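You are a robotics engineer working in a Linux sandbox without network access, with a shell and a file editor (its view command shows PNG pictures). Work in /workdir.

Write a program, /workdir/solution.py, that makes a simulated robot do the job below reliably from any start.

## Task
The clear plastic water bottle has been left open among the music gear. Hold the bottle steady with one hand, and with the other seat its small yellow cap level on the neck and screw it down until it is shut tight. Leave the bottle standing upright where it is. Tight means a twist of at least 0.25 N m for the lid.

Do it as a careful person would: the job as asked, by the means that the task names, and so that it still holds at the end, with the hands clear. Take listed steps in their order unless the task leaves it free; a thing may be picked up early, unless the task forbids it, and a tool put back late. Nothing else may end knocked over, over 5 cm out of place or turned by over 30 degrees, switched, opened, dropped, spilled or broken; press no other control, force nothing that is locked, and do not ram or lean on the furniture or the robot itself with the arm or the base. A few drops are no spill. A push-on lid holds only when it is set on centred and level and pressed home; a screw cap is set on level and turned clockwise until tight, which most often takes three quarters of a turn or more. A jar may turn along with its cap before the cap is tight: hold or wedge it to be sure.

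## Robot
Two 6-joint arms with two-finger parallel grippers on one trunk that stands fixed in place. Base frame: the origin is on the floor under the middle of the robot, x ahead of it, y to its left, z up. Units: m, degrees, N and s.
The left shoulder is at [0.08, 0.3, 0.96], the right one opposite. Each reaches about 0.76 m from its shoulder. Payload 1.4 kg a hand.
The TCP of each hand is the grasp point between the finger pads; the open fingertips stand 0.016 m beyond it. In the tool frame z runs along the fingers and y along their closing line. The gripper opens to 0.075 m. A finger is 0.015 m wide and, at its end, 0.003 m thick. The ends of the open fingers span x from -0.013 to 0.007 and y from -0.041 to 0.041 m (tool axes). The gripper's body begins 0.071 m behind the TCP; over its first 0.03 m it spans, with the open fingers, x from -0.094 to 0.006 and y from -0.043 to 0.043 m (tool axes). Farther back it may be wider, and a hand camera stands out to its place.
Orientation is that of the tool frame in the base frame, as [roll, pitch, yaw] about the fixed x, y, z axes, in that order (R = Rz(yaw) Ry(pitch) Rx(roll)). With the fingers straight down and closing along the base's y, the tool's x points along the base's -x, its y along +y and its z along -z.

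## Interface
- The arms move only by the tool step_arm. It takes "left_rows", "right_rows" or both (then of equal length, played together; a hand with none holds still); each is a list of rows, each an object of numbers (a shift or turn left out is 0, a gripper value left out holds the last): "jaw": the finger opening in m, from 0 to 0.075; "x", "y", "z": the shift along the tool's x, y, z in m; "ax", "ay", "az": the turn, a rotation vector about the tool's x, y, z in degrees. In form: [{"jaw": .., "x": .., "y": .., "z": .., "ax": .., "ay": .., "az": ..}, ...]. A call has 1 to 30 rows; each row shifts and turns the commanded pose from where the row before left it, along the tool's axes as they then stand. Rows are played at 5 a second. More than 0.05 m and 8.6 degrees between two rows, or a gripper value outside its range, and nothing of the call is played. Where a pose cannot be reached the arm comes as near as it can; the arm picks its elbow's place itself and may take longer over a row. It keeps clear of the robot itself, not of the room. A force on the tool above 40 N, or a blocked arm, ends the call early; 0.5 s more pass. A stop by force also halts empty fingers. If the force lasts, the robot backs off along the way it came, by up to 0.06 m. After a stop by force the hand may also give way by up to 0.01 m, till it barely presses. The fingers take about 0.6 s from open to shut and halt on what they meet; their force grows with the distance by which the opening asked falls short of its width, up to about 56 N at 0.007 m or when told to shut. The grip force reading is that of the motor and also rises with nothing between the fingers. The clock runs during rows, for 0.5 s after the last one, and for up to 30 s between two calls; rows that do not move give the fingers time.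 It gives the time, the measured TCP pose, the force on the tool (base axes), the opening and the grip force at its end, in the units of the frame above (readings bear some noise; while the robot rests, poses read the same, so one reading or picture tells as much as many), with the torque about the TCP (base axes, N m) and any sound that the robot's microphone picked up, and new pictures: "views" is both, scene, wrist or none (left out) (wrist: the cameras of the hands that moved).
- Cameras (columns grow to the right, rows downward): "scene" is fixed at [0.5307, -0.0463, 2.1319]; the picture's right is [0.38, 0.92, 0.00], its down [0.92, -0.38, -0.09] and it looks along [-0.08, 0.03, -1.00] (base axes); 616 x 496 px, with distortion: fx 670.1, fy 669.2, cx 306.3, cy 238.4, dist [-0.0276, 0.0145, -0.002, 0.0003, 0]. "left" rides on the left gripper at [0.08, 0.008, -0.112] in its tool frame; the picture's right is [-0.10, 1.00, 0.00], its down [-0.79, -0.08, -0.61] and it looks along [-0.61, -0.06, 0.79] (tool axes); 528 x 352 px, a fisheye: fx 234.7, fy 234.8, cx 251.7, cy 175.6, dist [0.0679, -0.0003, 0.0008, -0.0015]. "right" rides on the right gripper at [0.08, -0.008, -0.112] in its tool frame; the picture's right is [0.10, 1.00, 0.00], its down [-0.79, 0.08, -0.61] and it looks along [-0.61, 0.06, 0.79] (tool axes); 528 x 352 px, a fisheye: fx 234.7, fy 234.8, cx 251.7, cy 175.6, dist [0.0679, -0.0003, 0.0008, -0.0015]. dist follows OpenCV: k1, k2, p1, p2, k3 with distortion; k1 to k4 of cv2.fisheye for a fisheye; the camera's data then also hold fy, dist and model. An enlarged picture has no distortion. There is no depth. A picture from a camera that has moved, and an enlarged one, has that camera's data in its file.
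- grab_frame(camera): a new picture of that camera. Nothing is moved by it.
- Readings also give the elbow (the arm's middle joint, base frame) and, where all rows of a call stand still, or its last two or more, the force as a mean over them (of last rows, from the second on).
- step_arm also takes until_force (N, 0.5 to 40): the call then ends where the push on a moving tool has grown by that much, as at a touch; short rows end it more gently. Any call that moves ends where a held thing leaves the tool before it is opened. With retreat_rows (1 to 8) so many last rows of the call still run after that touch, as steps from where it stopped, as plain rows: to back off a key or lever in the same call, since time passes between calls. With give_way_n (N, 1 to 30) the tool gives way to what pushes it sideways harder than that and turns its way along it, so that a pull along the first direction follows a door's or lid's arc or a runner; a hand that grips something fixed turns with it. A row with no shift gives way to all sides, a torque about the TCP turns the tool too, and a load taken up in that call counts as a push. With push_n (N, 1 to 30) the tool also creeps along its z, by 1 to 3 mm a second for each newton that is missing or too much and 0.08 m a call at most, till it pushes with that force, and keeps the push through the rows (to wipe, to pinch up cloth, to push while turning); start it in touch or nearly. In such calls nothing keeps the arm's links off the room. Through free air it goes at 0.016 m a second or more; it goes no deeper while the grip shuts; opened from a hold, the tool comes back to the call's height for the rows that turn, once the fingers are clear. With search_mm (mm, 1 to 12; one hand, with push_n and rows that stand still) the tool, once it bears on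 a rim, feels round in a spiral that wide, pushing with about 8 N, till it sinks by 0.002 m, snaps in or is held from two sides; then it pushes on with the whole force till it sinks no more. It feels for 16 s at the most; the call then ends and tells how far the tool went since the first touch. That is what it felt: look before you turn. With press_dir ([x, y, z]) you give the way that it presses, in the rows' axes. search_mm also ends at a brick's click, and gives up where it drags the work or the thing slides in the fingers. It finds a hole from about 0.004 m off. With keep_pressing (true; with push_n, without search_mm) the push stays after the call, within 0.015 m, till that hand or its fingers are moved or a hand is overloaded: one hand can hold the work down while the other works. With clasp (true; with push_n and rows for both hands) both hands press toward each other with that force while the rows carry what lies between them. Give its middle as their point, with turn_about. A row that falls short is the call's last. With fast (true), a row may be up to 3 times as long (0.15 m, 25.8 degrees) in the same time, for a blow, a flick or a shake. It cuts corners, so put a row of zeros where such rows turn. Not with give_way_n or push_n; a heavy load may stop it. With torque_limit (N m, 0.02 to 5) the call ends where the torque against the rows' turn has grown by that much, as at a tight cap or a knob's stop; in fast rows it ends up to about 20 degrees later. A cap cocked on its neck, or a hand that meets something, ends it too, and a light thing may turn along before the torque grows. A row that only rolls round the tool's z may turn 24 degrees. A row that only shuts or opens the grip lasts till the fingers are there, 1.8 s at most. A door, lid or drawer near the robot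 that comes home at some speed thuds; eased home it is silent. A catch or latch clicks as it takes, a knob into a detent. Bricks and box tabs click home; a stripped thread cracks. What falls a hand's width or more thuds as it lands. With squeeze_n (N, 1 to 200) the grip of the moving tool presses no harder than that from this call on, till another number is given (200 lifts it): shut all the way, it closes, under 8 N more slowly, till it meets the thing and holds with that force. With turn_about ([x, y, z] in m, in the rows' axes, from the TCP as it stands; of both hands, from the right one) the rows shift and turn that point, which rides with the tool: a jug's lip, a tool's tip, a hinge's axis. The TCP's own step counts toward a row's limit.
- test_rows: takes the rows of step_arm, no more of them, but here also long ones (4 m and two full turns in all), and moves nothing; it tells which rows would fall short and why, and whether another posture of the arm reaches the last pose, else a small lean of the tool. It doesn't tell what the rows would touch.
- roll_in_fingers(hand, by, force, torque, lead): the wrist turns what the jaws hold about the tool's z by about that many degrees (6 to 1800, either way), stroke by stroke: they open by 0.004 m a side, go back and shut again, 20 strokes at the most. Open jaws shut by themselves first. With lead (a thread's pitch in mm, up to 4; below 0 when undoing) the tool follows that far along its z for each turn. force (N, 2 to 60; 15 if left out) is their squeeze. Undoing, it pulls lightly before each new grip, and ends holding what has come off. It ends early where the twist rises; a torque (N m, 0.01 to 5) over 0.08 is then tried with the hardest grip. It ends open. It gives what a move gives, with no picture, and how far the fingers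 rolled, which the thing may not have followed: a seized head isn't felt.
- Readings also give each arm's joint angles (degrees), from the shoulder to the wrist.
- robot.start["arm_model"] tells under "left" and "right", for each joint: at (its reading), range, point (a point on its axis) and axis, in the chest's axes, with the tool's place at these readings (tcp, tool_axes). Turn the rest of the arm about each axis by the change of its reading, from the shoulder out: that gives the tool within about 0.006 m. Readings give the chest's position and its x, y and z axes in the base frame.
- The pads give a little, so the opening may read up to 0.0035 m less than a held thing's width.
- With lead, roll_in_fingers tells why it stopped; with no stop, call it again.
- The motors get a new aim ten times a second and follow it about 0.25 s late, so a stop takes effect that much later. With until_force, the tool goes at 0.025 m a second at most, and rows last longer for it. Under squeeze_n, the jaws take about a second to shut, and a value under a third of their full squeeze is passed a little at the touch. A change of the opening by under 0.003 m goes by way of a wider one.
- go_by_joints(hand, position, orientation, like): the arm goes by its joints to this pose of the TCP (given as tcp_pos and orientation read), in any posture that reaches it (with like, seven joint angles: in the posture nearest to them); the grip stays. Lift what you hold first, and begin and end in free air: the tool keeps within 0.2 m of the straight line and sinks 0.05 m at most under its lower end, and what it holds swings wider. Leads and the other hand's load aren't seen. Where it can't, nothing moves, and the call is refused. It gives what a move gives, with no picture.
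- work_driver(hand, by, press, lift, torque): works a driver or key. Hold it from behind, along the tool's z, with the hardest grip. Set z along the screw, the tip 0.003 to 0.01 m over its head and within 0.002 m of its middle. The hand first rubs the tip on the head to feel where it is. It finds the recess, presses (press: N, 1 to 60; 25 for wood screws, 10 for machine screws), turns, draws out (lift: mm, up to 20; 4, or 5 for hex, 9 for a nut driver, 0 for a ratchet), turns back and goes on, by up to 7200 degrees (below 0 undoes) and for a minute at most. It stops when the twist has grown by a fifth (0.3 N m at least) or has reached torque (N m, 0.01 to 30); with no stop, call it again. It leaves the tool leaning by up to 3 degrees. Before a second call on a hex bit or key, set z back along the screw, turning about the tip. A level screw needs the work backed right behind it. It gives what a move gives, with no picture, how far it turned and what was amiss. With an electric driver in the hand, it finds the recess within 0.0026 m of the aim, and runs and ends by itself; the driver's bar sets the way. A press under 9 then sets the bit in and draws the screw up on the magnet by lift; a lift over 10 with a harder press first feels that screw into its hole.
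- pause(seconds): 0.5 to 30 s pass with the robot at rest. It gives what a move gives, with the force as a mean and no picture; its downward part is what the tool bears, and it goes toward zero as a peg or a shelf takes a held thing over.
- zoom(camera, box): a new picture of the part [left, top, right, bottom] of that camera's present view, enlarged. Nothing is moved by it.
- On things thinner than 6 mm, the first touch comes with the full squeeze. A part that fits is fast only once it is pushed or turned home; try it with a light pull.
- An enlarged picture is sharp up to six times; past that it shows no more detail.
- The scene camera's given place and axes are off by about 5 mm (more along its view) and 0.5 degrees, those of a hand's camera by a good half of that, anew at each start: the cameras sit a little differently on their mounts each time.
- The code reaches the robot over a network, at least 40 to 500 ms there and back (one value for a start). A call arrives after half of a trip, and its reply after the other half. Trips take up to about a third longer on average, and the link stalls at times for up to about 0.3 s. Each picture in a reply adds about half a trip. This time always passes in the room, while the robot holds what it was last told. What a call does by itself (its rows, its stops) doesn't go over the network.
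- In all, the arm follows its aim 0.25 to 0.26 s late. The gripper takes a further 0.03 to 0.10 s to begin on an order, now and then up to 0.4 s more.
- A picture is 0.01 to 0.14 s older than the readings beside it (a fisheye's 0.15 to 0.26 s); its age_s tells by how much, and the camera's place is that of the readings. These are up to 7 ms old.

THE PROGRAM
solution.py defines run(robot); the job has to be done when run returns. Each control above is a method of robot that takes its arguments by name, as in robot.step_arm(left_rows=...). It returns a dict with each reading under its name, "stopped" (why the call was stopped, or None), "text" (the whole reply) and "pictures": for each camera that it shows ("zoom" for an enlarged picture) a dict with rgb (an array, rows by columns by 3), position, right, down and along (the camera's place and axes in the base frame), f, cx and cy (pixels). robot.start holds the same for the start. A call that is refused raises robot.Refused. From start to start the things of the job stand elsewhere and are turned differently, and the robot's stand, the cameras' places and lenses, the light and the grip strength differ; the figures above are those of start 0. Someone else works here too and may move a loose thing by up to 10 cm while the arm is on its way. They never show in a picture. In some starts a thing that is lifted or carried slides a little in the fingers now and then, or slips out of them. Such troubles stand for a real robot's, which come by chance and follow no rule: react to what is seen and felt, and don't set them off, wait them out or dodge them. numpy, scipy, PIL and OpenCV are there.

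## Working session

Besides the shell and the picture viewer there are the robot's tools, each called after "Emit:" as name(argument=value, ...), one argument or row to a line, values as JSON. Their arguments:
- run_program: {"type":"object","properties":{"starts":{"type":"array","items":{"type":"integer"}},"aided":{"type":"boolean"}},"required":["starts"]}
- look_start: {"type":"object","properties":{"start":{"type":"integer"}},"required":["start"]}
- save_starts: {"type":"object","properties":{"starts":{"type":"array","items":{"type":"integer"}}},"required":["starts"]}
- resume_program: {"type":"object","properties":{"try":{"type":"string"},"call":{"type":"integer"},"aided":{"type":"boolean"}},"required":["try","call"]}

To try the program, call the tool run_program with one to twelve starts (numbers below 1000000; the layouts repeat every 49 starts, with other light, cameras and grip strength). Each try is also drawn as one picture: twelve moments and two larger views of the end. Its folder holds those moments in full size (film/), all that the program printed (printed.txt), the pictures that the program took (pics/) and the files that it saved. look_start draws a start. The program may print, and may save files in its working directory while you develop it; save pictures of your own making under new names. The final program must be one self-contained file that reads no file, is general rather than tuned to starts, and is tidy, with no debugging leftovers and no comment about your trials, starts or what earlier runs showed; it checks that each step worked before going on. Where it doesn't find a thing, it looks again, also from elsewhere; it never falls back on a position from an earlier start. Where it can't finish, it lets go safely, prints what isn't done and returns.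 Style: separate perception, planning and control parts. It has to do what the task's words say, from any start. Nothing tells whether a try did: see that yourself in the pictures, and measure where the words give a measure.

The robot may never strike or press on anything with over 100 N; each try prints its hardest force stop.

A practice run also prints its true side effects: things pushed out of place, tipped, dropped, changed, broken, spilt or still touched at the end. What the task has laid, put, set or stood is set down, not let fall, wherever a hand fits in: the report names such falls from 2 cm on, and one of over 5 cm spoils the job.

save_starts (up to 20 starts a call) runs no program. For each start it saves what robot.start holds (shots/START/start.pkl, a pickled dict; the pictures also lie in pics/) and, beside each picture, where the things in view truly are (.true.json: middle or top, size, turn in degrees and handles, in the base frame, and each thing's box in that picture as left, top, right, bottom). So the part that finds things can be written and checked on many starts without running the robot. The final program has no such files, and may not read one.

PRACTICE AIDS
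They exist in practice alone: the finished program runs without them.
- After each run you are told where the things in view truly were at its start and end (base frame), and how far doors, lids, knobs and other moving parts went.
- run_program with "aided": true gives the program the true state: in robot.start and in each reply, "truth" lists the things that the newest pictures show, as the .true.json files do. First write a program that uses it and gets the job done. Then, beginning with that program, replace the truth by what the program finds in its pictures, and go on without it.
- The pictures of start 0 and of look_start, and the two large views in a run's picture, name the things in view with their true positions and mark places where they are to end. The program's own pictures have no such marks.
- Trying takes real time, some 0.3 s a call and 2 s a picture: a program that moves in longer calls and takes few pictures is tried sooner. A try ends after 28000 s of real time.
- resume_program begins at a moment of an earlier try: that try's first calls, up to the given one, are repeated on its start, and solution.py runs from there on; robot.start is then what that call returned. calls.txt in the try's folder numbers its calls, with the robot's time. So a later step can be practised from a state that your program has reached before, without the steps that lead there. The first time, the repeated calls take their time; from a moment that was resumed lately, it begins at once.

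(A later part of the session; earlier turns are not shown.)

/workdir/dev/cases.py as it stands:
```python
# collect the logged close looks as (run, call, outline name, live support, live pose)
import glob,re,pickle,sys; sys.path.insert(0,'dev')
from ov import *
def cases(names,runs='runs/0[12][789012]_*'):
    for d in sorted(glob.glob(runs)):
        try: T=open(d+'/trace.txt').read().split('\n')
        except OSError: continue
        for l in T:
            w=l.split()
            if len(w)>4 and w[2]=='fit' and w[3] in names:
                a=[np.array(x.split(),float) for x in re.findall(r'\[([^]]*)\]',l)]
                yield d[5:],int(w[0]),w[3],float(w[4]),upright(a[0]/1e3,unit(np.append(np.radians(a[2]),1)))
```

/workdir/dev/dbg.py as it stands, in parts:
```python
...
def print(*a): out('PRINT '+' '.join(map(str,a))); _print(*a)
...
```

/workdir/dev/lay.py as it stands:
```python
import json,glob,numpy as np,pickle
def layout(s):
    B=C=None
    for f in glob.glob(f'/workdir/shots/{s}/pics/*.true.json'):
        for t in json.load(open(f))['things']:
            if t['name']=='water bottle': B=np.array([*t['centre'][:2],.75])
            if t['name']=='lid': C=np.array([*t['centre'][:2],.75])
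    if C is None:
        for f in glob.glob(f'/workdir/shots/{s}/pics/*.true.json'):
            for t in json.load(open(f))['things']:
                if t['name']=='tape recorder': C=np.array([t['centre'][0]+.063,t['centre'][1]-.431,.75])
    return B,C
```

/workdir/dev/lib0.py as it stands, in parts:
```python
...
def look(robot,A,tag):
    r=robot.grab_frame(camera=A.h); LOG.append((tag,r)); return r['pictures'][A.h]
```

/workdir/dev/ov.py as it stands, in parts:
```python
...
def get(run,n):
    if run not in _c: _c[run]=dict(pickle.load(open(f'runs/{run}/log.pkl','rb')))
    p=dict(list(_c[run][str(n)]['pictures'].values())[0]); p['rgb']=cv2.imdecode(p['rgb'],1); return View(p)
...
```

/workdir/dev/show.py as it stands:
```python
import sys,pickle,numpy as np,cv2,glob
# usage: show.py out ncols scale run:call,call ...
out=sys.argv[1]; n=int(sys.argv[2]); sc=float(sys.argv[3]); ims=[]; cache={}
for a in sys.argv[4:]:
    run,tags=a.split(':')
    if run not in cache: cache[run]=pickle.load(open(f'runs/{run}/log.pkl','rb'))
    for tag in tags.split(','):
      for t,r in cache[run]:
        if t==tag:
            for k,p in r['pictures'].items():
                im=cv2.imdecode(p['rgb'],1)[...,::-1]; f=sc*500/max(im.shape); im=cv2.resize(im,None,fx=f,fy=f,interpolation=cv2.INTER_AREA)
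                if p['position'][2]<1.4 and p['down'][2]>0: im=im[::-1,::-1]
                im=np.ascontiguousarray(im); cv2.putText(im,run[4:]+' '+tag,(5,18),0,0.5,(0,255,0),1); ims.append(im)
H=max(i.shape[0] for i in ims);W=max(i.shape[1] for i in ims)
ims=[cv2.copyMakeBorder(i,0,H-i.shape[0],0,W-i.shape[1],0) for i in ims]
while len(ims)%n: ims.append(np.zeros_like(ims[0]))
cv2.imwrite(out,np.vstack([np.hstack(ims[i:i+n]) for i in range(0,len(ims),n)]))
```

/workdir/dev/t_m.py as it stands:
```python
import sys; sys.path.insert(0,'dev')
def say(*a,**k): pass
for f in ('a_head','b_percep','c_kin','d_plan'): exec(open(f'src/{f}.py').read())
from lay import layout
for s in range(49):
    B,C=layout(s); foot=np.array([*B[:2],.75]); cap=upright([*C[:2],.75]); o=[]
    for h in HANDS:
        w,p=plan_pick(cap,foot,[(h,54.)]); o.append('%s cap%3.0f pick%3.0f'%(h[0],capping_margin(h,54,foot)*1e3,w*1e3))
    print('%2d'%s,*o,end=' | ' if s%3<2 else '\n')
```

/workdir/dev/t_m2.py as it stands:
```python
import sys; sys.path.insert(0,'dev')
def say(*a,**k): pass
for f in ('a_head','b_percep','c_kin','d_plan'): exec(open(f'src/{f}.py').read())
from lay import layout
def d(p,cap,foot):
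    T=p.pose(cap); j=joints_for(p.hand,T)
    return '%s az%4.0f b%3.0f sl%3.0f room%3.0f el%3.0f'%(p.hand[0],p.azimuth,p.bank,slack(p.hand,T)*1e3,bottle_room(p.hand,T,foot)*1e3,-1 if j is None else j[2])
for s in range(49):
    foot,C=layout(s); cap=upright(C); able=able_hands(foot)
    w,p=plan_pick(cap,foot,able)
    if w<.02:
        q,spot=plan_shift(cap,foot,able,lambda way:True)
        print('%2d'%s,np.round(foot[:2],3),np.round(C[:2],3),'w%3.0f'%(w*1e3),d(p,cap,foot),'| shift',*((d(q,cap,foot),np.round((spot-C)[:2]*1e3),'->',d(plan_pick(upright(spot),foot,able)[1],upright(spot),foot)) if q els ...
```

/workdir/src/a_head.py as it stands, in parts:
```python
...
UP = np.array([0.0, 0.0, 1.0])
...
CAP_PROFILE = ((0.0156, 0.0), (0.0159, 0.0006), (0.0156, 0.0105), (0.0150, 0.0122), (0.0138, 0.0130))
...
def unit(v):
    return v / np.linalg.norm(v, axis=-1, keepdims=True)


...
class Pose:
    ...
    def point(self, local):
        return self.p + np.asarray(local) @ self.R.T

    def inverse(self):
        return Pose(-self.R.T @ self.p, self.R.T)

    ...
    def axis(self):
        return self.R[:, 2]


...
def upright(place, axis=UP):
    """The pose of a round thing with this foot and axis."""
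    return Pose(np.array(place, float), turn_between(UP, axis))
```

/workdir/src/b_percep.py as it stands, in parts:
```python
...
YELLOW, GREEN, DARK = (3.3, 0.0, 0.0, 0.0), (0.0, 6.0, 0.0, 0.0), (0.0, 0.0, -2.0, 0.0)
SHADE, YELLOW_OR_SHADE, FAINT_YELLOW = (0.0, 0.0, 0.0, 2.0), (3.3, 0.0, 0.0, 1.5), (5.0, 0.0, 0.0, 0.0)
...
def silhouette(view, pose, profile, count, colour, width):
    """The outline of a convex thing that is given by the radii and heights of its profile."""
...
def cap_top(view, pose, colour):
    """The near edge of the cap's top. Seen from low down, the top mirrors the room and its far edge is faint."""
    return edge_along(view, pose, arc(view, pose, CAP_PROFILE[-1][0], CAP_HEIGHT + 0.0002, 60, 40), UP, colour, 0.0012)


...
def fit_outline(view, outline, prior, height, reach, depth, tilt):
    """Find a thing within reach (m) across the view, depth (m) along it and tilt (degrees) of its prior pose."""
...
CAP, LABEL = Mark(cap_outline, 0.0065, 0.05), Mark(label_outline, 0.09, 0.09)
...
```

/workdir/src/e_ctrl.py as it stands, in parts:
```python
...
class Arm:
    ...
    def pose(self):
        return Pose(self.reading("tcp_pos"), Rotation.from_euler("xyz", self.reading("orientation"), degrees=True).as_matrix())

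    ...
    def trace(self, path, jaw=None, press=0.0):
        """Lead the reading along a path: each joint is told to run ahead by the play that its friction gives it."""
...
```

```bash
cd /workdir && python3 dev/t_m2.py; python3 dev/t_m.py; for s in 1000 30; do echo == $s; cut -c1-200 runs/026_start$s/trace.txt | grep -v ' rest ' | head -75; done
```

```text
 5 [0.589 0.135] [0.651 0.057] w 11 l az  23 b  0 sl 18 room 12 el 33 | shift r az  21 b 12 sl 30 room 29 el 41 [-25. -25.] -> l az  20 b  0 sl 30 room 29 el 41
 6 [0.532 0.054] [0.686 0.021] w 10 l az -44 b  0 sl 14 room 11 el 29 | shift l az -47 b  0 sl 17 room 17 el 32 [ 0. 35.] -> l az -41 b  0 sl 27 room 31 el 40
 7 [ 0.561 -0.064] [ 0.651 -0.014] w 18 l az -53 b  0 sl 24 room 19 el 37 | shift l az -43 b-12 sl 29 room 32 el 41 [25. 25.] -> l az -25 b  0 sl 29 room 34 el 41
 8 [0.597 0.065] [0.686 0.021] w-16 l az   6 b  0 sl  1 room-15 el 15 | shift r az  30 b 12 sl 10 room 11 el 26 [-95. -55.] -> l az  13 b  0 sl 29 room 31 el 41
13 [0.494 0.064] [0.686 0.021] w 13 l az -44 b  0 sl 14 room 17 el 29 | shift l az -44 b  0 sl 20 room 19 el 34 [ 0. 35.] -> l az -36 b  0 sl 32 room 29 el 42
16 [0.532 0.054] [0.686 0.021] w 10 l az -44 b  0 sl 14 room 11 el 29 | shift l az -47 b  0 sl 17 room 17 el 32 [ 0. 35.] -> l az -41 b  0 sl 27 room 31 el 40
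17 [0.467 0.074] [0.686 0.021] w 13 l az -44 b  0 sl 14 room 17 el 29 | shift l az -32 b-12 sl 23 room 23 el 37 [ 9. 34.] -> l az -31 b  0 sl 26 room 26 el 39
19 [0.611 0.055] [0.686 0.021] w-25 l az   6 b  0 sl  1 room-25 el 15 | shift r az  35 b 12 sl  5 room  3 el 20 [-95. -55.] -> l az  13 b  0 sl 29 room 31 el 41
20 [ 0.582 -0.117] [ 0.651 -0.085] w-13 r az -35 b  0 sl  1 room-12 el 14 | shift l az -41 b-12 sl  3 room  4 el 18 [ 0. 85.] -> r az   2 b  0 sl 31 room 33 el 42
22 [0.509 0.014] [0.615 0.021] w 20 l az -77 b  0 sl 22 room 21 el 36 | shift l az -64 b-12 sl 28 room 30 el 40 [17. 30.] -> l az -48 b  0 sl 69 room 33 el 61
24 [ 0.59  -0.136] [ 0.651 -0.085] w -8 r az -35 b  0 sl  1 room -7 el 14 | shift l az -31 b-12 sl 12 room 11 el 28 [16. 58.] -> r az  -1 b  0 sl 28 room 29 el 40
27 [0.584 0.044] [ 0.651 -0.014] w 17 r az  61 b  0 sl 21 room 18 el 35 | shift r az  46 b 12 sl 34 room 30 el 43 [-25. -25.] -> r az  50 b  0 sl 70 room 31 el 62
28 [ 0.548 -0.001] [ 0.651 -0.014] w 12 r az  61 b  0 sl 21 room 12 el 35 | shift r az  53 b 12 sl 19 room 19 el 33 [  0. -35.] -> r az  58 b  0 sl 36 room 29 el 45
30 [0.473 0.083] [0.686 0.021] w  8 l az -49 b  0 sl  8 room 14 el 24 | shift r az  15 b 12 sl 17 room 62 el 32 [-17.  30.] -> l az -47 b  0 sl 36 room 30 el 45
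32 [0.59  0.129] [0.686 0.021] w 18 l az  -9 b  0 sl 18 room 20 el 33 | shift l az  -7 b  0 sl 23 room 25 el 36 [-34.  -9.] -> l az  -1 b  0 sl 35 room 33 el 44
33 [0.581 0.018] [0.651 0.057] w  6 l az -67 b  0 sl 18 room  7 el 33 | shift l az -55 b-12 sl 24 room 21 el 37 [ 9. 34.] -> l az -54 b  0 sl 42 room 32 el 48
34 [0.479 0.049] [0.686 0.021] w 20 l az -34 b  0 sl 22 room 20 el 36 | shift l az -39 b  0 sl 25 room 29 el 38 [ 9. 34.] -> l az -26 b  0 sl 28 room 34 el 40
39 [0.561 0.109] [0.686 0.021] w  8 l az  -4 b  0 sl 14 room  8 el 29 | shift r az  15 b 12 sl 17 room 53 el 32 [-34.  -9.] -> l az   4 b  0 sl 28 room 26 el 40
41 [0.545 0.107] [0.686 0.021] w  7 l az   1 b  0 sl  8 room  8 el 24 | shift r az  15 b 12 sl 17 room 62 el 32 [-34.   9.] -> r az  29 b  0 sl 32 room 35 el 42
 0 l cap 42 pick-13 r cap 42 pick 24 |  1 l cap 42 pick 10 r cap 41 pick 30 |  2 l cap 42 pick 24 r cap 42 pick -3
 3 l cap 42 pick-50 r cap 42 pick 30 |  4 l cap 42 pick -5 r cap 42 pick 29 |  5 l cap 42 pick 11 r cap-50 pick 18
 6 l cap 42 pick 10 r cap 42 pick  6 |  7 l cap 42 pick 18 r cap 42 pick -6 |  8 l cap 42 pick-16 r cap 15 pick  3
 9 l cap 41 pick 30 r cap 42 pick 20 | 10 l cap 42 pick 12 r cap 42 pick 30 | 11 l cap 42 pick-50 r cap 42 pick 30
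12 l cap 42 pick 30 r cap 40 pick 30 | 13 l cap 42 pick 13 r cap 41 pick  6 | 14 l cap 42 pick 29 r cap 40 pick 30
15 l cap 42 pick-50 r cap 42 pick 30 | 16 l cap 42 pick 10 r cap 42 pick  6 | 17 l cap 42 pick 13 r cap 41 pick  6
18 l cap 42 pick 24 r cap 42 pick 30 | 19 l cap 42 pick-25 r cap  9 pick -9 | 20 l cap -3 pick-12 r cap 42 pick-13
21 l cap 42 pick -9 r cap 42 pick 29 | 22 l cap 42 pick 20 r cap 42 pick 15 | 23 l cap 41 pick 30 r cap 42 pick 29
24 l cap-50 pick -2 r cap 42 pick -8 | 25 l cap 42 pick-30 r cap 42 pick 30 | 26 l cap 42 pick 24 r cap 42 pick-18
27 l cap 42 pick-13 r cap 35 pick 17 | 28 l cap 42 pick  1 r cap 42 pick 12 | 29 l cap 40 pick 30 r cap 41 pick 30
30 l cap 42 pick  8 r cap 41 pick  6 | 31 l cap 42 pick 24 r cap 41 pick 30 | 32 l cap 42 pick 18 r cap-50 pick  6
33 l cap 42 pick  6 r cap 42 pick-30 | 34 l cap 42 pick 20 r cap 41 pick  6 | 35 l cap 42 pick -2 r cap 20 pick 26
36 l cap 42 pick 30 r cap 42 pick  3 | 37 l cap  2 pick 30 r cap 42 pick 20 | 38 l cap 42 pick 21 r cap 42 pick 22
39 l cap 42 pick  8 r cap 17 pick  6 | 40 l cap 41 pick 21 r cap 42 pick 29 | 41 l cap 42 pick  7 r cap 29 pick  6
42 l cap 41 pick 30 r cap 41 pick 30 | 43 l cap 42 pick 30 r cap 42 pick 11 | 44 l cap 41 pick -2 r cap 41 pick 30
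45 l cap 42 pick 29 r cap 41 pick 30 | 46 l cap 42 pick 24 r cap 41 pick 30 | 47 l cap 40 pick 30 r cap 41 pick 29
48 l cap 42 pick-50 r cap 42 pick 30 | == 1000
  4   5.3 calibrated left 0.992 [0.9 -0.6 -2.8]
  9  13.4 calibrated right 0.985 [1.4 -1.6 1.7]
 12  16.3 sight scene cap_outline 0.958 [647.5 -86.0 750.0] [648.6 -85.1 730.2] [647.4 -85.7 750.0]
 12  16.3 survey cap [647.4 -85.7 750.0] | w[582 -117 856] y126 t0 l[651 -85 756] y-45 t0
 14  16.3 sight scene ring_outline 0.157 [809.5 178.0 750.0] [806.8 189.8 729.7] [804.9 184.5 750.0]
 15  16.3 sight scene ring_outline 0.969 [584.5 -125.0 750.0] [578.7 -119.1 760.8] [579.2 -117.3 750.0]
 15  16.3 survey bottle [579.2 -117.3 750.0] | w[582 -117 856] y126 t0 l[651 -85 756] y-45 t0
 15  16.3 plan -0.013 Pinch(right az-35 l54 b0)
 20  20.9 shift Pinch(left az-41 l54 b-12) [647.4 -0.7 750.0]
 21  20.9 sight scene ring_outline 0.985 [579.2 -117.3 750.0] [579.2 -117.5 760.8] [579.1 -117.3 750.0]
 22  20.9 sight right label_outline 0.748 [579.2 -117.3 750.0] [574.1 -125.0 755.4] [572.4 -128.4 750.0]
 24  25.8 sight scene ring_outline 0.977 [579.2 -117.5 760.8] [579.2 -118.7 760.6] [579.1 -117.3 750.0]
 25  29.1 low       l p[642.6 -36.9 825.6] e[1.5 1.4 9.3]  F[-6 4 1] T[-0.01 -0.04 -0.06] g44.0 el36
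 26  29.1 sight scene ring_outline 0.977 [579.2 -117.5 760.8] [578.9 -119.1 760.7] [579.1 -117.3 750.0]
 28  30.6 fit cap_outline 0.711 [652.6 -95.0 763.6] [5.2 -9.3 5.6] [11.6 -20.7]
 28  30.6 replan -0.053 Pinch(left az-33 l54 b-12)
 29  36.0 TEXT left hand out of reach, approached as far as the arm can: row 15 (row 15: the arm is stretched; short by 0.005 m and 0.0 degrees)
 33  40.4 anchored [0.1 0.4 -4.1]
 36  42.7 fit cap_outline 0.801 [658.5 -96.6 765.1] [6.0 -1.6 1.4] [16.9 -22.8]
 37  44.3 TEXT left hand out of reach, approached as far as the arm can: row 3 (row 3: the arm is stretched; short by 0.007 m and 2.0 degrees)
 40  47.6 anchored [0.4 0.0 1.0]
 41  50.6 TEXT left hand out of reach, approached as far as the arm can: row 12 (row 12: the arm is stretched; short by 0.003 m and 1.0 degrees)
 44  53.9 anchored [3.7 -1.5 10.2]
 44  53.9 at cap    l p[629.3 -48.8 793.9] e[3.7 -1.5 10.2] miss[-26.6 47.3 5.0] 19.8 F[5 -3 -1] T[0.17 0.07 -0.02] g44.0 el5
 44  53.9 PRINT Setback: the hand does not get to the cap.
 54  68.4 sight scene cap_outline 0.975 [647.5 -86.0 750.0] [648.7 -85.1 728.7] [647.4 -85.6 750.0]
 54  68.4 survey cap [647.4 -85.6 750.0] | w[582 -117 856] y126 t0 l[651 -85 756] y-45 t0
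 56  68.4 sight scene ring_outline 0.137 [808.0 178.0 750.0] [807.1 191.1 737.2] [806.5 186.1 750.0]
 57  68.4 sight scene ring_outline 0.969 [569.5 -111.5 750.0] [579.0 -118.7 761.6] [579.1 -117.3 750.0]
 57  68.4 survey bottle [579.1 -117.3 750.0] | w[582 -117 856] y126 t0 l[651 -85 756] y-45 t0
 57  68.4 plan -0.013 Pinch(right az-35 l54 b0)
 62  72.8 shift Pinch(left az-41 l54 b-12) [647.4 -0.6 750.0]
 63  72.8 sight scene ring_outline 0.969 [579.1 -117.3 750.0] [579.0 -118.0 761.0] [579.1 -117.3 750.0]
 64  72.8 sight right label_outline 0.742 [579.1 -117.3 750.0] [574.1 -125.4 755.2] [572.5 -128.8 750.0]
 66  77.5 sight scene ring_outline 0.977 [579.0 -118.0 761.0] [579.0 -119.5 760.7] [579.1 -117.3 750.0]
 67  80.7 low       l p[643.3 -36.5 821.2] e[2.2 1.7 4.9]  F[-13 5 2] T[-0.02 -0.04 -0.03] g44.0 el35
 68  80.7 sight scene ring_outline 0.977 [579.0 -118.0 761.0] [579.7 -120.0 760.7] [579.1 -117.3 750.0]
 70  82.2 fit cap_outline 0.737 [652.0 -94.4 763.8] [4.6 -8.8 5.8] [10.9 -20.2]
 70  82.2 replan -0.053 Pinch(left az-33 l54 b-12)
 71  87.8 TEXT left hand out of reach, approached as far as the arm can: row 15 (row 15: the arm is stretched; short by 0.01 m and 4.0 degrees)
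 74  91.0 anchored [-4.3 3.3 -8.0]
 77  93.3 fit cap_outline 0.664 [657.2 -97.0 764.5] [5.2 -2.6 0.8] [11.0 -16.5]
 78  95.8 STOPPED stopped in row 7 (left hand): the force on the tool passed its limit at 40 N (the readings are from after the stop); the commanded pose is now the measured one
 78  95.8 TEXT left hand out of reach, approached as far as the arm can: row 7 (row 7: the arm is stretched; short by 0.005 m and 1.0 degrees)
 81  99.0 anchored [0.7 -0.3 2.4]
 81  99.0 PRINT Setback: stopped in row 7 (left hand): the force on the tool passed its limit at 40 N (the readings are from after the stop); the commanded pose is now the measured one.
 91 112.3 sight scene cap_outline 0.975 [647.5 -86.0 750.0] [648.7 -85.1 728.4] [647.4 -85.6 750.0]
 91 112.3 survey cap [647.4 -85.6 750.0] | w[582 -117 856] y126 t0 l[651 -85 756] y-45 t0
 93 112.3 sight scene ring_outline 0.146 [808.0 178.0 750.0] [807.4 189.5 739.4] [806.8 186.4 750.0]
 94 112.3 sight scene ring_outline 0.977 [583.0 -126.5 750.0] [582.9 -110.4 760.2] [579.1 -117.3 750.0]
 94 112.3 survey bottle [579.1 -117.3 750.0] | w[582 -117 856] y126 t0 l[651 -85 756] y-45 t0
 94 112.3 plan -0.013 Pinch(right az-35 l54 b0)
 99 116.9 shift Pinch(left az-41 l54 b-12) [647.4 -0.6 750.0]
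100 116.9 sight scene ring_outline 0.977 [579.1 -117.3 750.0] [579.4 -117.8 760.7] [579.2 -117.3 750.0]
101 116.9 sight right label_outline 0.742 [579.1 -117.3 750.0] [573.3 -124.4 756.3] [571.2 -128.2 750.0]
103 122.2 sight scene ring_outline 0.977 [579.4 -117.8 760.7] [579.1 -118.9 760.7] [579.1 -117.3 750.0]
104 125.4 low       l p[642.3 -37.8 824.9] e[1.2 0.4 8.6]  F[-11 6 1] T[-0.04 -0.05 -0.07] g44.0 el36
105 125.4 sight scene ring_outline 0.969 [579.4 -117.8 760.7] [579.2 -118.7 760.8] [579.1 -117.3 750.0]
107 127.0 fit cap_outline 0.728 [652.6 -94.4 763.8] [5.3 -8.9 5.8] [11.1 -20.4]
107 127.0 replan -0.053 Pinch(left az-33 l54 b-12)
108 132.8 TEXT left hand out of reach, approached as far as the arm can: row 16 (row 16: the arm is stretched; short by 0.009 m and 4.0 degrees)
111 136.0 anchored [5.9 -2.6 12.5]
114 138.3 fit cap_outline 0.755 [659.1 -98.8 765.0] [6.4 -4.3 1.1] [13.1 -18.0]
115 140.5 STOPPED stopped in row 6 (left hand): the force on the tool passed its limit at 40 N (the readings are from after the stop); the commanded pose is now the measured one
118 143.7 anchored [-0.9 1.2 -0.6]
118 143.7 PRINT Setback: stopped in row 6 (left hand): the force on the tool passed its limit at 40 N (the readings are from after the stop); the commanded pose is now the measured one.
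128 157.3 sight scene cap_outline 0.958 [647.5 -86.0 750.0] [648.6 -85.1 730.2] [647.4 -85.6 750.0]
128 157.3 survey cap [647.4 -85.6 750.0] | w[582 -117 856] y126 t0 l[651 -85 756] y-45 t0
130 157.3 sight scene ring_outline 0.141 [808.0 179.5 750.0] [812.8 195.0 717.9] [806.2 185.5 750.0]
131 157.3 sight scene ring_outline 0.969 [584.5 -126.5 750.0] [582.4 -110.3 760.2] [579.2 -117.3 750.0]
131 157.3 survey bottle [579.2 -117.3 750.0] | w[582 -117 856] y126 t0 l[651 -85 756] y-45 t0
131 157.3 plan -0.013 Pinch(right az-35 l54 b0)
136 161.9 shift Pinch(left az-41 l54 b-12) [647.4 -0.6 750.0]
137 161.9 sight scene ring_outline 0.977 [579.2 -117.3 750.0] [579.2 -117.8 760.9] [579.1 -117.3 750.0]
138 161.9 sight right label_outline 0.746 [579.2 -117.3 750.0] [573.0 -124.1 756.3] [570.8 -128.0 750.0]
== 30
  4   5.2 calibrated left 1.000 [-4.9 0.8 1.5]
  9  13.2 calibrated right 0.968 [-1.0 -0.4 -1.0]
 12  16.0 sight scene cap_outline 0.931 [682.0 34.0 750.0] [689.0 34.3 740.6] [681.5 34.1 750.0]
 12  16.0 survey cap [681.5 34.1 750.0] | w[473 83 856] y-101 t0 l[686 21 756] y-45 t0
 14  16.0 sight scene ring_outline 0.357 [667.0 331.0 750.0] [661.0 337.5 746.7] [654.8 339.5 750.0]
 15  16.0 sight scene ring_outline 0.714 [460.0 89.5 750.0] [468.2 98.3 752.4] [470.5 93.7 750.0]
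 15  16.0 survey bottle [470.5 93.7 750.0] | w[473 83 856] y-101 t0 l[686 21 756] y-45 t0
 15  16.0 plan 0.011 Pinch(left az-48 l54 b0)
 20  20.4 shift Pinch(left az-38 l54 b-12) [690.6 68.0 750.0]
 21  20.4 sight scene ring_outline 0.705 [470.5 93.7 750.0] [467.9 97.2 752.1] [470.4 93.7 750.0]
 22  20.4 sight right label_outline 0.765 [470.5 93.7 750.0] [481.1 82.2 770.2] [474.6 72.9 750.0]
 24  25.2 sight scene ring_outline 0.714 [467.9 97.2 752.1] [467.6 98.9 752.2] [470.4 93.7 750.0]
 25  28.4 low       l p[671.5 60.5 820.8] e[0.1 2.9 4.5]  F[-8 4 2] T[0.04 0.10 -0.05] g44.0 el38
 26  28.4 sight scene ring_outline 0.724 [467.9 97.2 752.1] [467.4 99.1 751.9] [470.4 93.7 750.0]
 28  29.9 fit cap_outline 0.697 [687.3 23.2 736.4] [5.7 -10.9 -21.6] [4.3 -0.0]
 28  29.9 replan 0.009 Pinch(left az-28 l54 b-12)
 31  35.1 fit cap_outline 0.902 [692.6 24.6 736.5] [5.4 1.4 0.2] [4.9 -0.1]
 39  45.4 at cap    l p[683.4 33.5 756.6] e[3.5 -0.4 10.6] miss[-0.7 0.0 -0.5] 0.1 F[-5 2 2] T[0.06 -0.03 -0.01] g44.0 el22
 40  48.0 TRUTH lid [0.686, 0.021, 0.756] -> [0.704, 0.01, 0.756] tilt 0
 40  48.0 pinched   l p[683.6 33.7 753.1] e[3.7 -0.2 7.1]  F[-3 1 1] T[-0.02 0.00 -0.01] g0.0 el20
 40  48.0 PRINT Setback: the fingers missed the cap.
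 52  63.3 sight scene cap_outline 0.933 [700.0 22.0 750.0] [708.0 22.9 739.4] [699.4 22.9 750.0]
 52  63.3 survey cap [699.4 22.9 750.0] | w[473 83 856] y-101 t0 l[704 10 756] y-34 t0
 54  63.3 sight scene ring_outline 0.351 [667.0 331.0 750.0] [662.3 335.8 746.7] [654.9 339.4 750.0]
 55  63.3 sight scene ring_outline 0.724 [460.0 89.5 750.0] [467.8 98.2 752.7] [470.4 93.7 750.0]
 55  63.3 survey bottle [470.4 93.7 750.0] | w[473 83 856] y-101 t0 l[704 10 756] y-34 t0
 55  63.3 plan 0.002 Pinch(left az-43 l54 b0)
 60  67.6 shift Pinch(left az-33 l54 b-12) [699.4 82.9 750.0]
 61  67.6 sight scene ring_outline 0.714 [470.4 93.7 750.0] [468.1 97.3 752.4] [470.4 93.7 750.0]
 62  67.6 sight right label_outline 0.752 [470.4 93.7 750.0] [479.9 84.7 768.8] [473.8 76.2 750.0]
 64  72.2 sight scene ring_outline 0.724 [468.1 97.3 752.4] [467.7 99.1 752.1] [470.4 93.7 750.0]
 65  75.4 low       l p[678.7 62.3 817.6] e[-3.1 1.5 1.2]  F[-6 2 1] T[0.05 0.08 -0.04] g43.6 el39
 66  75.4 sight scene ring_outline 0.733 [468.1 97.3 752.4] [468.4 99.1 751.6] [470.4 93.7 750.0]
 68  76.9 fit cap_outline 0.709 [705.7 11.7 735.0] [6.3 -11.2 -23.0] [4.4 0.4]
 68  76.9 replan -0.053 Pinch(left az-23 l54 b-12)
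 69  83.0 STOPPED stopped in row 17 (left hand): the arm was blocked; the commanded pose is now the measured one
 73  87.3 anchored [7.1 -2.5 20.1]
 73  87.3 PRINT Setback: stopped in row 17 (left hand): the arm was blocked; the commanded pose is now the measured one.
 82 100.2 sight scene cap_outline 0.933 [700.0 22.0 750.0] [707.9 22.9 739.4] [699.4 22.9 750.0]
 82 100.2 survey cap [699.4 22.9 750.0] | w[473 83 856] y-101 t0 l[704 10 756] y-34 t0
 84 100.2 sight scene ring_outline 0.348 [667.0 331.0 750.0] [662.7 337.0 746.1] [655.1 339.5 750.0]
 85 100.2 sight scene ring_outline 0.724 [460.0 89.5 750.0] [468.1 98.3 752.8] [470.5 93.7 750.0]
 85 100.2 survey bottle [470.5 93.7 750.0] | w[473 83 856] y-101 t0 l[704 10 756] y-34 t0
 85 100.2 plan 0.002 Pinch(left az-43 l54 b0)
 90 104.4 shift Pinch(left az-33 l54 b-12) [699.4 82.9 750.0]
 91 104.4 sight scene ring_outline 0.705 [470.5 93.7 750.0] [467.9 97.3 752.0] [470.4 93.7 750.0]
 92 104.4 sight right label_outline 0.773 [470.5 93.7 750.0] [479.8 83.1 770.0] [473.3 73.8 750.0]
 94 109.0 sight scene ring_outline 0.714 [467.9 97.3 752.0] [467.6 99.0 752.2] [470.4 93.7 750.0]
 95 112.3 low       l p[679.7 63.1 820.4] e[-2.1 2.3 4.0]  F[2 0 1] T[0.02 0.13 -0.04] g43.6 el39
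 96 112.3 sight scene ring_outline 0.724 [467.9 97.3 752.0] [468.1 99.1 751.5] [470.4 93.7 750.0]
 98 113.8 fit cap_outline 0.711 [705.4 11.9 734.9] [6.0 -11.0 -23.1] [4.4 0.5]
 98 113.8 replan -0.005 Pinch(left az-21 l54 b-12)
102 121.8 fit cap_outline 0.867 [701.9 16.8 735.7] [-3.5 4.9 0.8] [5.0 -0.1]
106 130.2 at cap    l p[691.9 24.4 755.8] e[3.7 1.9 7.3] miss[-0.5 -0.1 -0.6] 0.4 F[-1 1 2] T[0.06 0.02 -0.02] g43.6 el15
107 133.1 pinched   l p[694.1 24.7 755.2] e[5.9 2.2 6.7]  F[8 -2 -2] T[0.07 0.04 0.01] g0.0 el14
107 133.1 PRINT Setback: the fingers missed the cap.
119 150.8 sight scene cap_outline 0.942 [701.5 22.0 750.0] [708.7 22.2 740.4] [700.9 22.2 750.0]
119 150.8 survey cap [700.9 22.2 750.0] | w[473 83 856] y-101 t0 l[705 9 756] y-34 t0
121 150.8 sight scene ring_outline 0.368 [667.0 331.0 750.0] [658.8 337.8 748.3] [654.4 339.5 750.0]
122 150.8 sight scene ring_outline 0.705 [461.5 89.5 750.0] [467.1 97.3 753.0] [470.3 93.6 750.0]
122 150.8 survey bottle [470.3 93.6 750.0] | w[473 83 856] y-101 t0 l[705 9 756] y-34 t0
122 150.8 plan 0.000 Pinch(left az-43 l54 b0)
127 155.1 shift Pinch(left az-33 l54 b-12) [700.9 82.2 750.0]
128 155.1 sight scene ring_outline 0.705 [470.3 93.6 750.0] [467.3 97.0 753.2] [470.2 93.6 750.0]
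129 155.1 sight right label_outline 0.748 [470.3 93.6 750.0] [482.2 86.4 766.1] [476.8 80.4 750.0]
131 159.6 sight scene ring_outline 0.800 [467.3 97.0 753.2] [469.3 99.6 752.4] [470.4 93.6 750.0]
132 162.8 low       l p[679.5 61.8 819.2] e[-3.8 1.7 2.9]  F[-9 2 1] T[0.01 0.10 -0.07] g44.0 el38
133 162.8 sight scene ring_outline 0.733 [467.3 97.0 753.2] [468.9 99.5 751.8] [470.3 93.6 750.0]
135 164.3 fit cap_outline 0.749 [707.4 10.9 735.1] [6.5 -11.3 -22.9] [4.4 0.4]
135 164.3 replan -0.053 Pinch(left az-23 l54 b-12)
136 169.6 TEXT left hand out of reach, approached as far as the arm can: row 16 (row 16: the arm is stretched; short by 0.007 m and 1.0 degrees)
140 173.9 anchored [-1.4 1.1 -2.4]
142 175.0 fit cap_outline 0.659 [711.4 18.4 738.2] [3.9 7.5 3.1] [7.8 -1.8]
143 176.9 TEXT left hand out of reach, approached as far as the arm can: row 4 (row 4: the arm is stretched; short by 0.005 m and 1.0 degrees)
147 181.2 anchored [-3.3 0.6 -8.4]
```

```bash
cd /workdir && python3 dev/show.py dev/m1.png 4 0.8 026_start1000:28,36,70,77 026_start30:28,31,98,102
```

```text
(no output)
```

View /workdir/dev/m1.png

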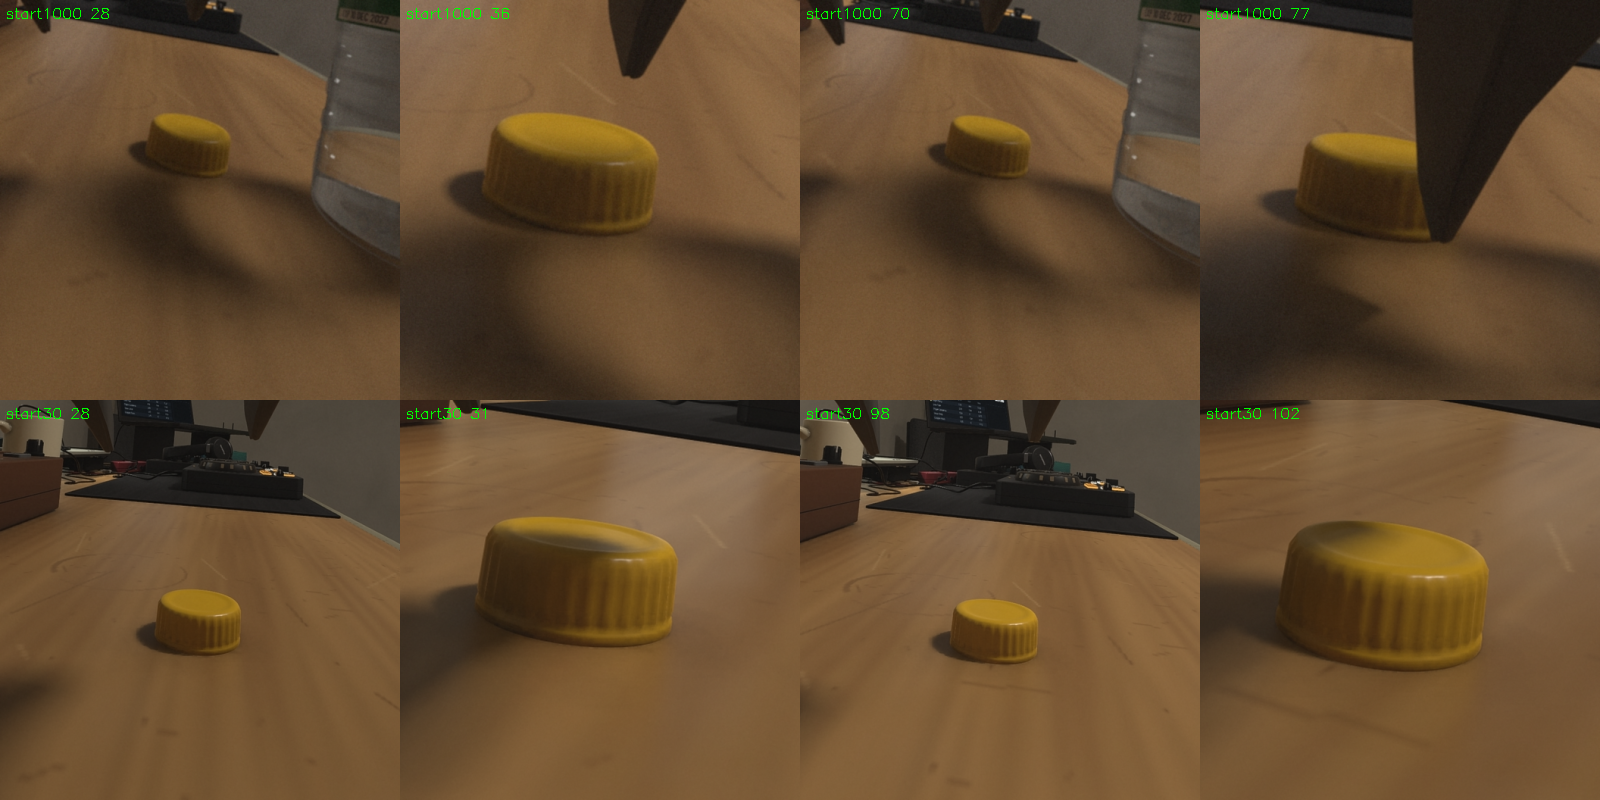

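```bash
cd /workdir && cat > dev/t_look.py <<'EOF'
from cases import *
from multiprocessing import Pool
def pairs():
    for d in sorted(glob.glob('runs/0[12][0-9]_*')):
        if d<'runs/017': continue
        try: T=open(d+'/trace.txt').read().split('\n')
        except OSError: continue
        first=None
        for l in T:
            w=l.split()
            if len(w)>2 and w[2]=='low': first='next'
            if len(w)>4 and w[2]=='fit' and w[3]=='cap_outline':
                a=[np.array(x.split(),float) for x in re.findall(r'\[([^]]*)\]',l)]
                if first=='next': first=(int(w[0]),(a[0]-a[1])/1e3,a[2],float(w[4]))
                elif first: yield d[5:],first,(int(w[0]),a[0]/1e3,a[2],float(w[4])); first=None
def sil(colour,w=.003): return lambda v,p:[silhouette(v,p,CAP_PROFILE,120,colour,w)]
YS=YELLOW_OR_SHADE
V={'Y':sil(YELLOW),'YS':sil(YS),'FY':sil(FAINT_YELLOW),'both':lambda v,p:[silhouette(v,p,CAP_PROFILE,120,YS,.003),cap_top(v,p,FAINT_YELLOW)]}
def job(c):
    r,a,b=c; v=get(r,a[0]); w=get(r,b[0]); o={}
    for k,ol in V.items():
        f=fit_outline(v,ol,upright(a[1]),CAP.height,.035,.026,7.)
        g=fit_outline(w,ol,upright(b[1],f.pose.axis),CAP.height,.007,.006,4.)
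        s=unit((f.pose.p-v.eye)*[1,1,0]); t=np.cross(UP,s)
        o[k]=[f.support,g.support,*np.degrees([f.pose.axis@s,f.pose.axis@t,g.pose.axis@s,g.pose.axis@t]),(g.pose.p-f.pose.p)@s*1e3,np.degrees(np.arcsin(unit(f.pose.inverse().point(v.eye))[2])),np.degrees(np.arcsin(unit(g.pose.inverse().point(w.eye))[2]))]
    return c,o
if __name__=='__main__':
    C=list(pairs()); print(len(C))
    with Pool(2) as P: res=P.map(job,C,2)
    pickle.dump(res,open('/tmp/look.pkl','wb'))
    for k in V:
        A=np.array([o[k] for c,o in res]); d=A[:,4]-A[:,2]; e=A[:,5]-A[:,3]
        print('%-5s sup1 min %.2f p10 %.2f med %.2f | sup2 min %.2f p10 %.2f med %.2f | dpitch med %.1f p90 %.1f max %.1f | droll p90 %.1f max %.1f | ddepth %.1f±%.1f | tilt max %.1f elev %.0f %.0f'%(k,A[:,0].min(),*np.percentile(A[:,0],[10,50]),A[:,1].min(),*np.percentile(A[:,1],[10,50]),np.median(d),np.percentile(abs(d),90),abs(d).max(),np.percentile(abs(e),90),abs(e).max(),A[:,6].mean(),A[:,6].std(),np.hypot(A[:,2],A[:,3]).max(),np.median(A[:,7]),np.median(A[:,8])))
EOF
cd dev && cd .. && time python3 dev/t_look.py
```

```text
64
Y     sup1 min 0.51 p10 0.74 med 0.84 | sup2 min 0.21 p10 0.48 med 0.80 | dpitch med 0.3 p90 2.2 max 8.3 | droll p90 1.7 max 4.3 | ddepth 0.1±5.4 | tilt max 5.3 elev 21 17
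YS    sup1 min 0.72 p10 0.80 med 0.86 | sup2 min 0.24 p10 0.53 med 0.89 | dpitch med 0.5 p90 2.9 max 3.8 | droll p90 1.6 max 4.0 | ddepth 0.9±3.9 | tilt max 5.4 elev 21 17
FY    sup1 min 0.73 p10 0.80 med 0.86 | sup2 min 0.26 p10 0.55 med 0.87 | dpitch med 0.4 p90 2.3 max 8.3 | droll p90 1.4 max 3.2 | ddepth 0.8±3.9 | tilt max 5.1 elev 21 17
both  sup1 min 0.39 p10 0.61 med 0.75 | sup2 min 0.36 p10 0.47 med 0.83 | dpitch med 0.1 p90 4.7 max 9.5 | droll p90 1.7 max 3.9 | ddepth 0.3±4.1 | tilt max 11.4 elev 21 17
real	1m29.686s
user	2m44.434s
sys	0m12.850s
```

```bash
cd /workdir && python3 - <<'EOF'
import pickle,numpy as np
np.set_printoptions(precision=2,suppress=True,linewidth=200)
for c,o in pickle.load(open('/tmp/look.pkl','rb')):
    y,f,b=o['YS'],o['FY'],o['both']
    if y[1]<.7 or abs(y[4]-y[2])>2 or abs(y[5]-y[3])>2 or abs(y[6])>6:
        print('%-15s %3d %3d YS'%(c[0],c[1][0],c[2][0]),'%.2f %.2f p%5.1f>%5.1f r%5.1f>%5.1f d%5.1f e%3.0f %3.0f'%(y[0],y[1],y[2],y[4],y[3],y[5],*y[6:]),'| FY %.2f %.2f p%5.1f>%5.1f'%(f[0],f[1],f[2],f[4]),'| both %.2f %.2f p%5.1f>%5.1f'%(b[0],b[1],b[2],b[4]))
EOF
```

```text
017_start1       27  29 YS 0.91 0.96 p -0.5> -2.5 r -1.9> -1.3 d -1.6 e 22  22 | FY 0.89 0.93 p -0.6> -2.5 | both 0.83 0.89 p -1.8> -2.2
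019_start11      19  21 YS 0.84 0.58 p -4.8> -6.0 r -1.7> -1.5 d -1.6 e 21  15 | FY 0.83 0.71 p -4.8>  2.6 | both 0.76 0.79 p -3.4>  2.6
019_start13      22  24 YS 0.75 0.92 p  0.8> -1.1 r  2.7>  0.4 d -0.8 e 15  18 | FY 0.75 0.90 p  0.2> -1.1 | both 0.61 0.85 p -1.2> -0.4
022_start1005    20  22 YS 0.94 0.96 p -0.4> -3.0 r -1.0> -0.8 d -0.9 e 23  24 | FY 0.94 0.95 p -0.6> -3.0 | both 0.84 0.84 p -1.7> -2.4
022_start11017   47  49 YS 0.87 0.45 p -1.9>  0.1 r -0.3>  0.4 d  0.5 e 22  14 | FY 0.85 0.54 p -2.5>-10.8 | both 0.64 0.74 p -0.7> -1.0
022_start11017   67  69 YS 0.86 0.51 p -2.5> -1.8 r -0.3>  1.1 d -1.4 e 23  14 | FY 0.86 0.46 p -2.5>  1.1 | both 0.81 0.61 p -0.7>  5.9
022_start11017   86  88 YS 0.87 0.95 p -2.5> -0.0 r -0.1> -0.2 d -0.1 e 23  17 | FY 0.86 0.80 p -0.3> -1.2 | both 0.85 0.82 p -1.0> -0.3
022_start2006    19  21 YS 0.73 0.95 p  0.2> -1.2 r -0.8> -3.3 d -0.1 e 25  22 | FY 0.77 0.95 p  0.9> -1.2 | both 0.85 0.84 p  0.4> -0.9
022_start6028    19  21 YS 0.93 0.94 p -0.1> -2.3 r -1.4> -1.0 d -1.3 e 23  25 | FY 0.93 0.94 p -0.3> -2.3 | both 0.80 0.90 p  0.1> -2.2
022_start8033    19  21 YS 0.95 0.94 p  1.4> -1.1 r -2.5> -3.4 d -1.8 e 23  23 | FY 0.94 0.92 p  1.1> -1.2 | both 0.77 0.89 p  0.8> -1.1
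023_start11017   22  24 YS 0.97 0.97 p  1.4> -1.1 r  0.3> -0.1 d -1.3 e 20  19 | FY 0.97 0.95 p  1.2> -1.1 | both 0.86 0.94 p -0.4> -0.7
023_start2006    19  21 YS 0.95 0.93 p  1.3> -1.0 r -2.5> -3.0 d -2.6 e 23  17 | FY 0.97 0.89 p  1.0> -1.0 | both 0.77 0.91 p -0.5> -0.7
023_start8033    19  21 YS 0.96 0.88 p  1.0> -1.3 r -2.4> -3.2 d -1.2 e 23  20 | FY 0.96 0.85 p  0.8> -1.4 | both 0.80 0.81 p  0.3> -1.0
025_start30      23  25 YS 0.82 0.24 p  2.6>  6.4 r  3.7>  3.8 d -8.7 e 21  10 | FY 0.82 0.29 p  2.6>  3.8 | both 0.68 0.48 p  3.0> 10.4
025_start30      55  58 YS 0.85 0.41 p  2.8>  4.1 r  3.6> -0.4 d -1.7 e 19   7 | FY 0.84 0.30 p  2.9>  3.1 | both 0.72 0.43 p  2.9>  6.3
025_start30      80  83 YS 0.85 0.39 p  2.8>  4.9 r  3.5>  0.5 d -4.4 e 19   8 | FY 0.86 0.30 p  2.9>  4.4 | both 0.75 0.44 p  2.8>  7.9
025_start30     105 108 YS 0.87 0.49 p  2.9> -0.5 r  3.6>  5.4 d  6.0 e 20  12 | FY 0.86 0.29 p  2.9>  1.0 | both 0.75 0.45 p  3.0> -0.2
025_start30     130 133 YS 0.87 0.51 p  2.8>  0.8 r  3.7>  3.4 d  6.2 e 19  12 | FY 0.87 0.26 p  2.8>  1.3 | both 0.75 0.41 p  2.8>  0.7
025_start30     155 158 YS 0.88 0.89 p  2.8>  0.6 r  3.6>  2.1 d -3.1 e 20  25 | FY 0.88 0.88 p  2.8>  0.7 | both 0.76 0.87 p  2.8>  1.9
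026_start1000    28  36 YS 0.86 0.88 p -4.4> -1.5 r -2.5> -2.2 d 11.2 e 21  18 | FY 0.82 0.88 p -2.0> -1.5 | both 0.43 0.44 p 10.7> 16.7
026_start1000    70  77 YS 0.86 0.66 p -4.5> -1.2 r -2.6> -1.6 d  8.1 e 20  12 | FY 0.87 0.68 p -1.7> -2.5 | both 0.40 0.53 p  9.1> 12.8
026_start1000   107 114 YS 0.86 0.77 p -4.6> -1.8 r -2.9> -1.7 d 10.1 e 21  14 | FY 0.84 0.78 p -2.0> -1.9 | both 0.41 0.47 p  6.8>  7.3
026_start1000   144 151 YS 0.85 0.65 p -4.6> -1.0 r -2.5> -1.5 d  7.8 e 20  12 | FY 0.84 0.64 p -1.8> -1.1 | both 0.39 0.69 p  8.4> 17.9
026_start1000   187 194 YS 0.84 0.78 p -4.7> -1.7 r -2.6> -1.8 d  9.4 e 21  14 | FY 0.87 0.75 p -1.8> -1.9 | both 0.41 0.46 p  7.9>  7.0
026_start1000   224 230 YS 0.89 0.71 p -4.5> -1.4 r -2.6> -1.5 d  9.7 e 21  13 | FY 0.87 0.73 p -1.8> -1.4 | both 0.39 0.36 p  9.7>  8.1
026_start30      98 102 YS 0.81 0.93 p  2.8>  2.9 r  3.5>  3.0 d -6.7 e 20  19 | FY 0.81 0.92 p  2.9>  2.9 | both 0.70 0.77 p  2.8>  3.7
026_start30     135 142 YS 0.88 0.60 p  2.7>  6.4 r  3.6>  5.2 d -1.4 e 20   5 | FY 0.89 0.56 p  2.8>  7.9 | both 0.75 0.64 p  2.9>  7.0
026_start30     208 216 YS 0.83 0.96 p  2.7>  2.6 r  3.5>  3.1 d 14.5 e 20   7 | FY 0.82 0.80 p  2.7>  7.7 | both 0.72 0.88 p  2.9>  7.9
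```

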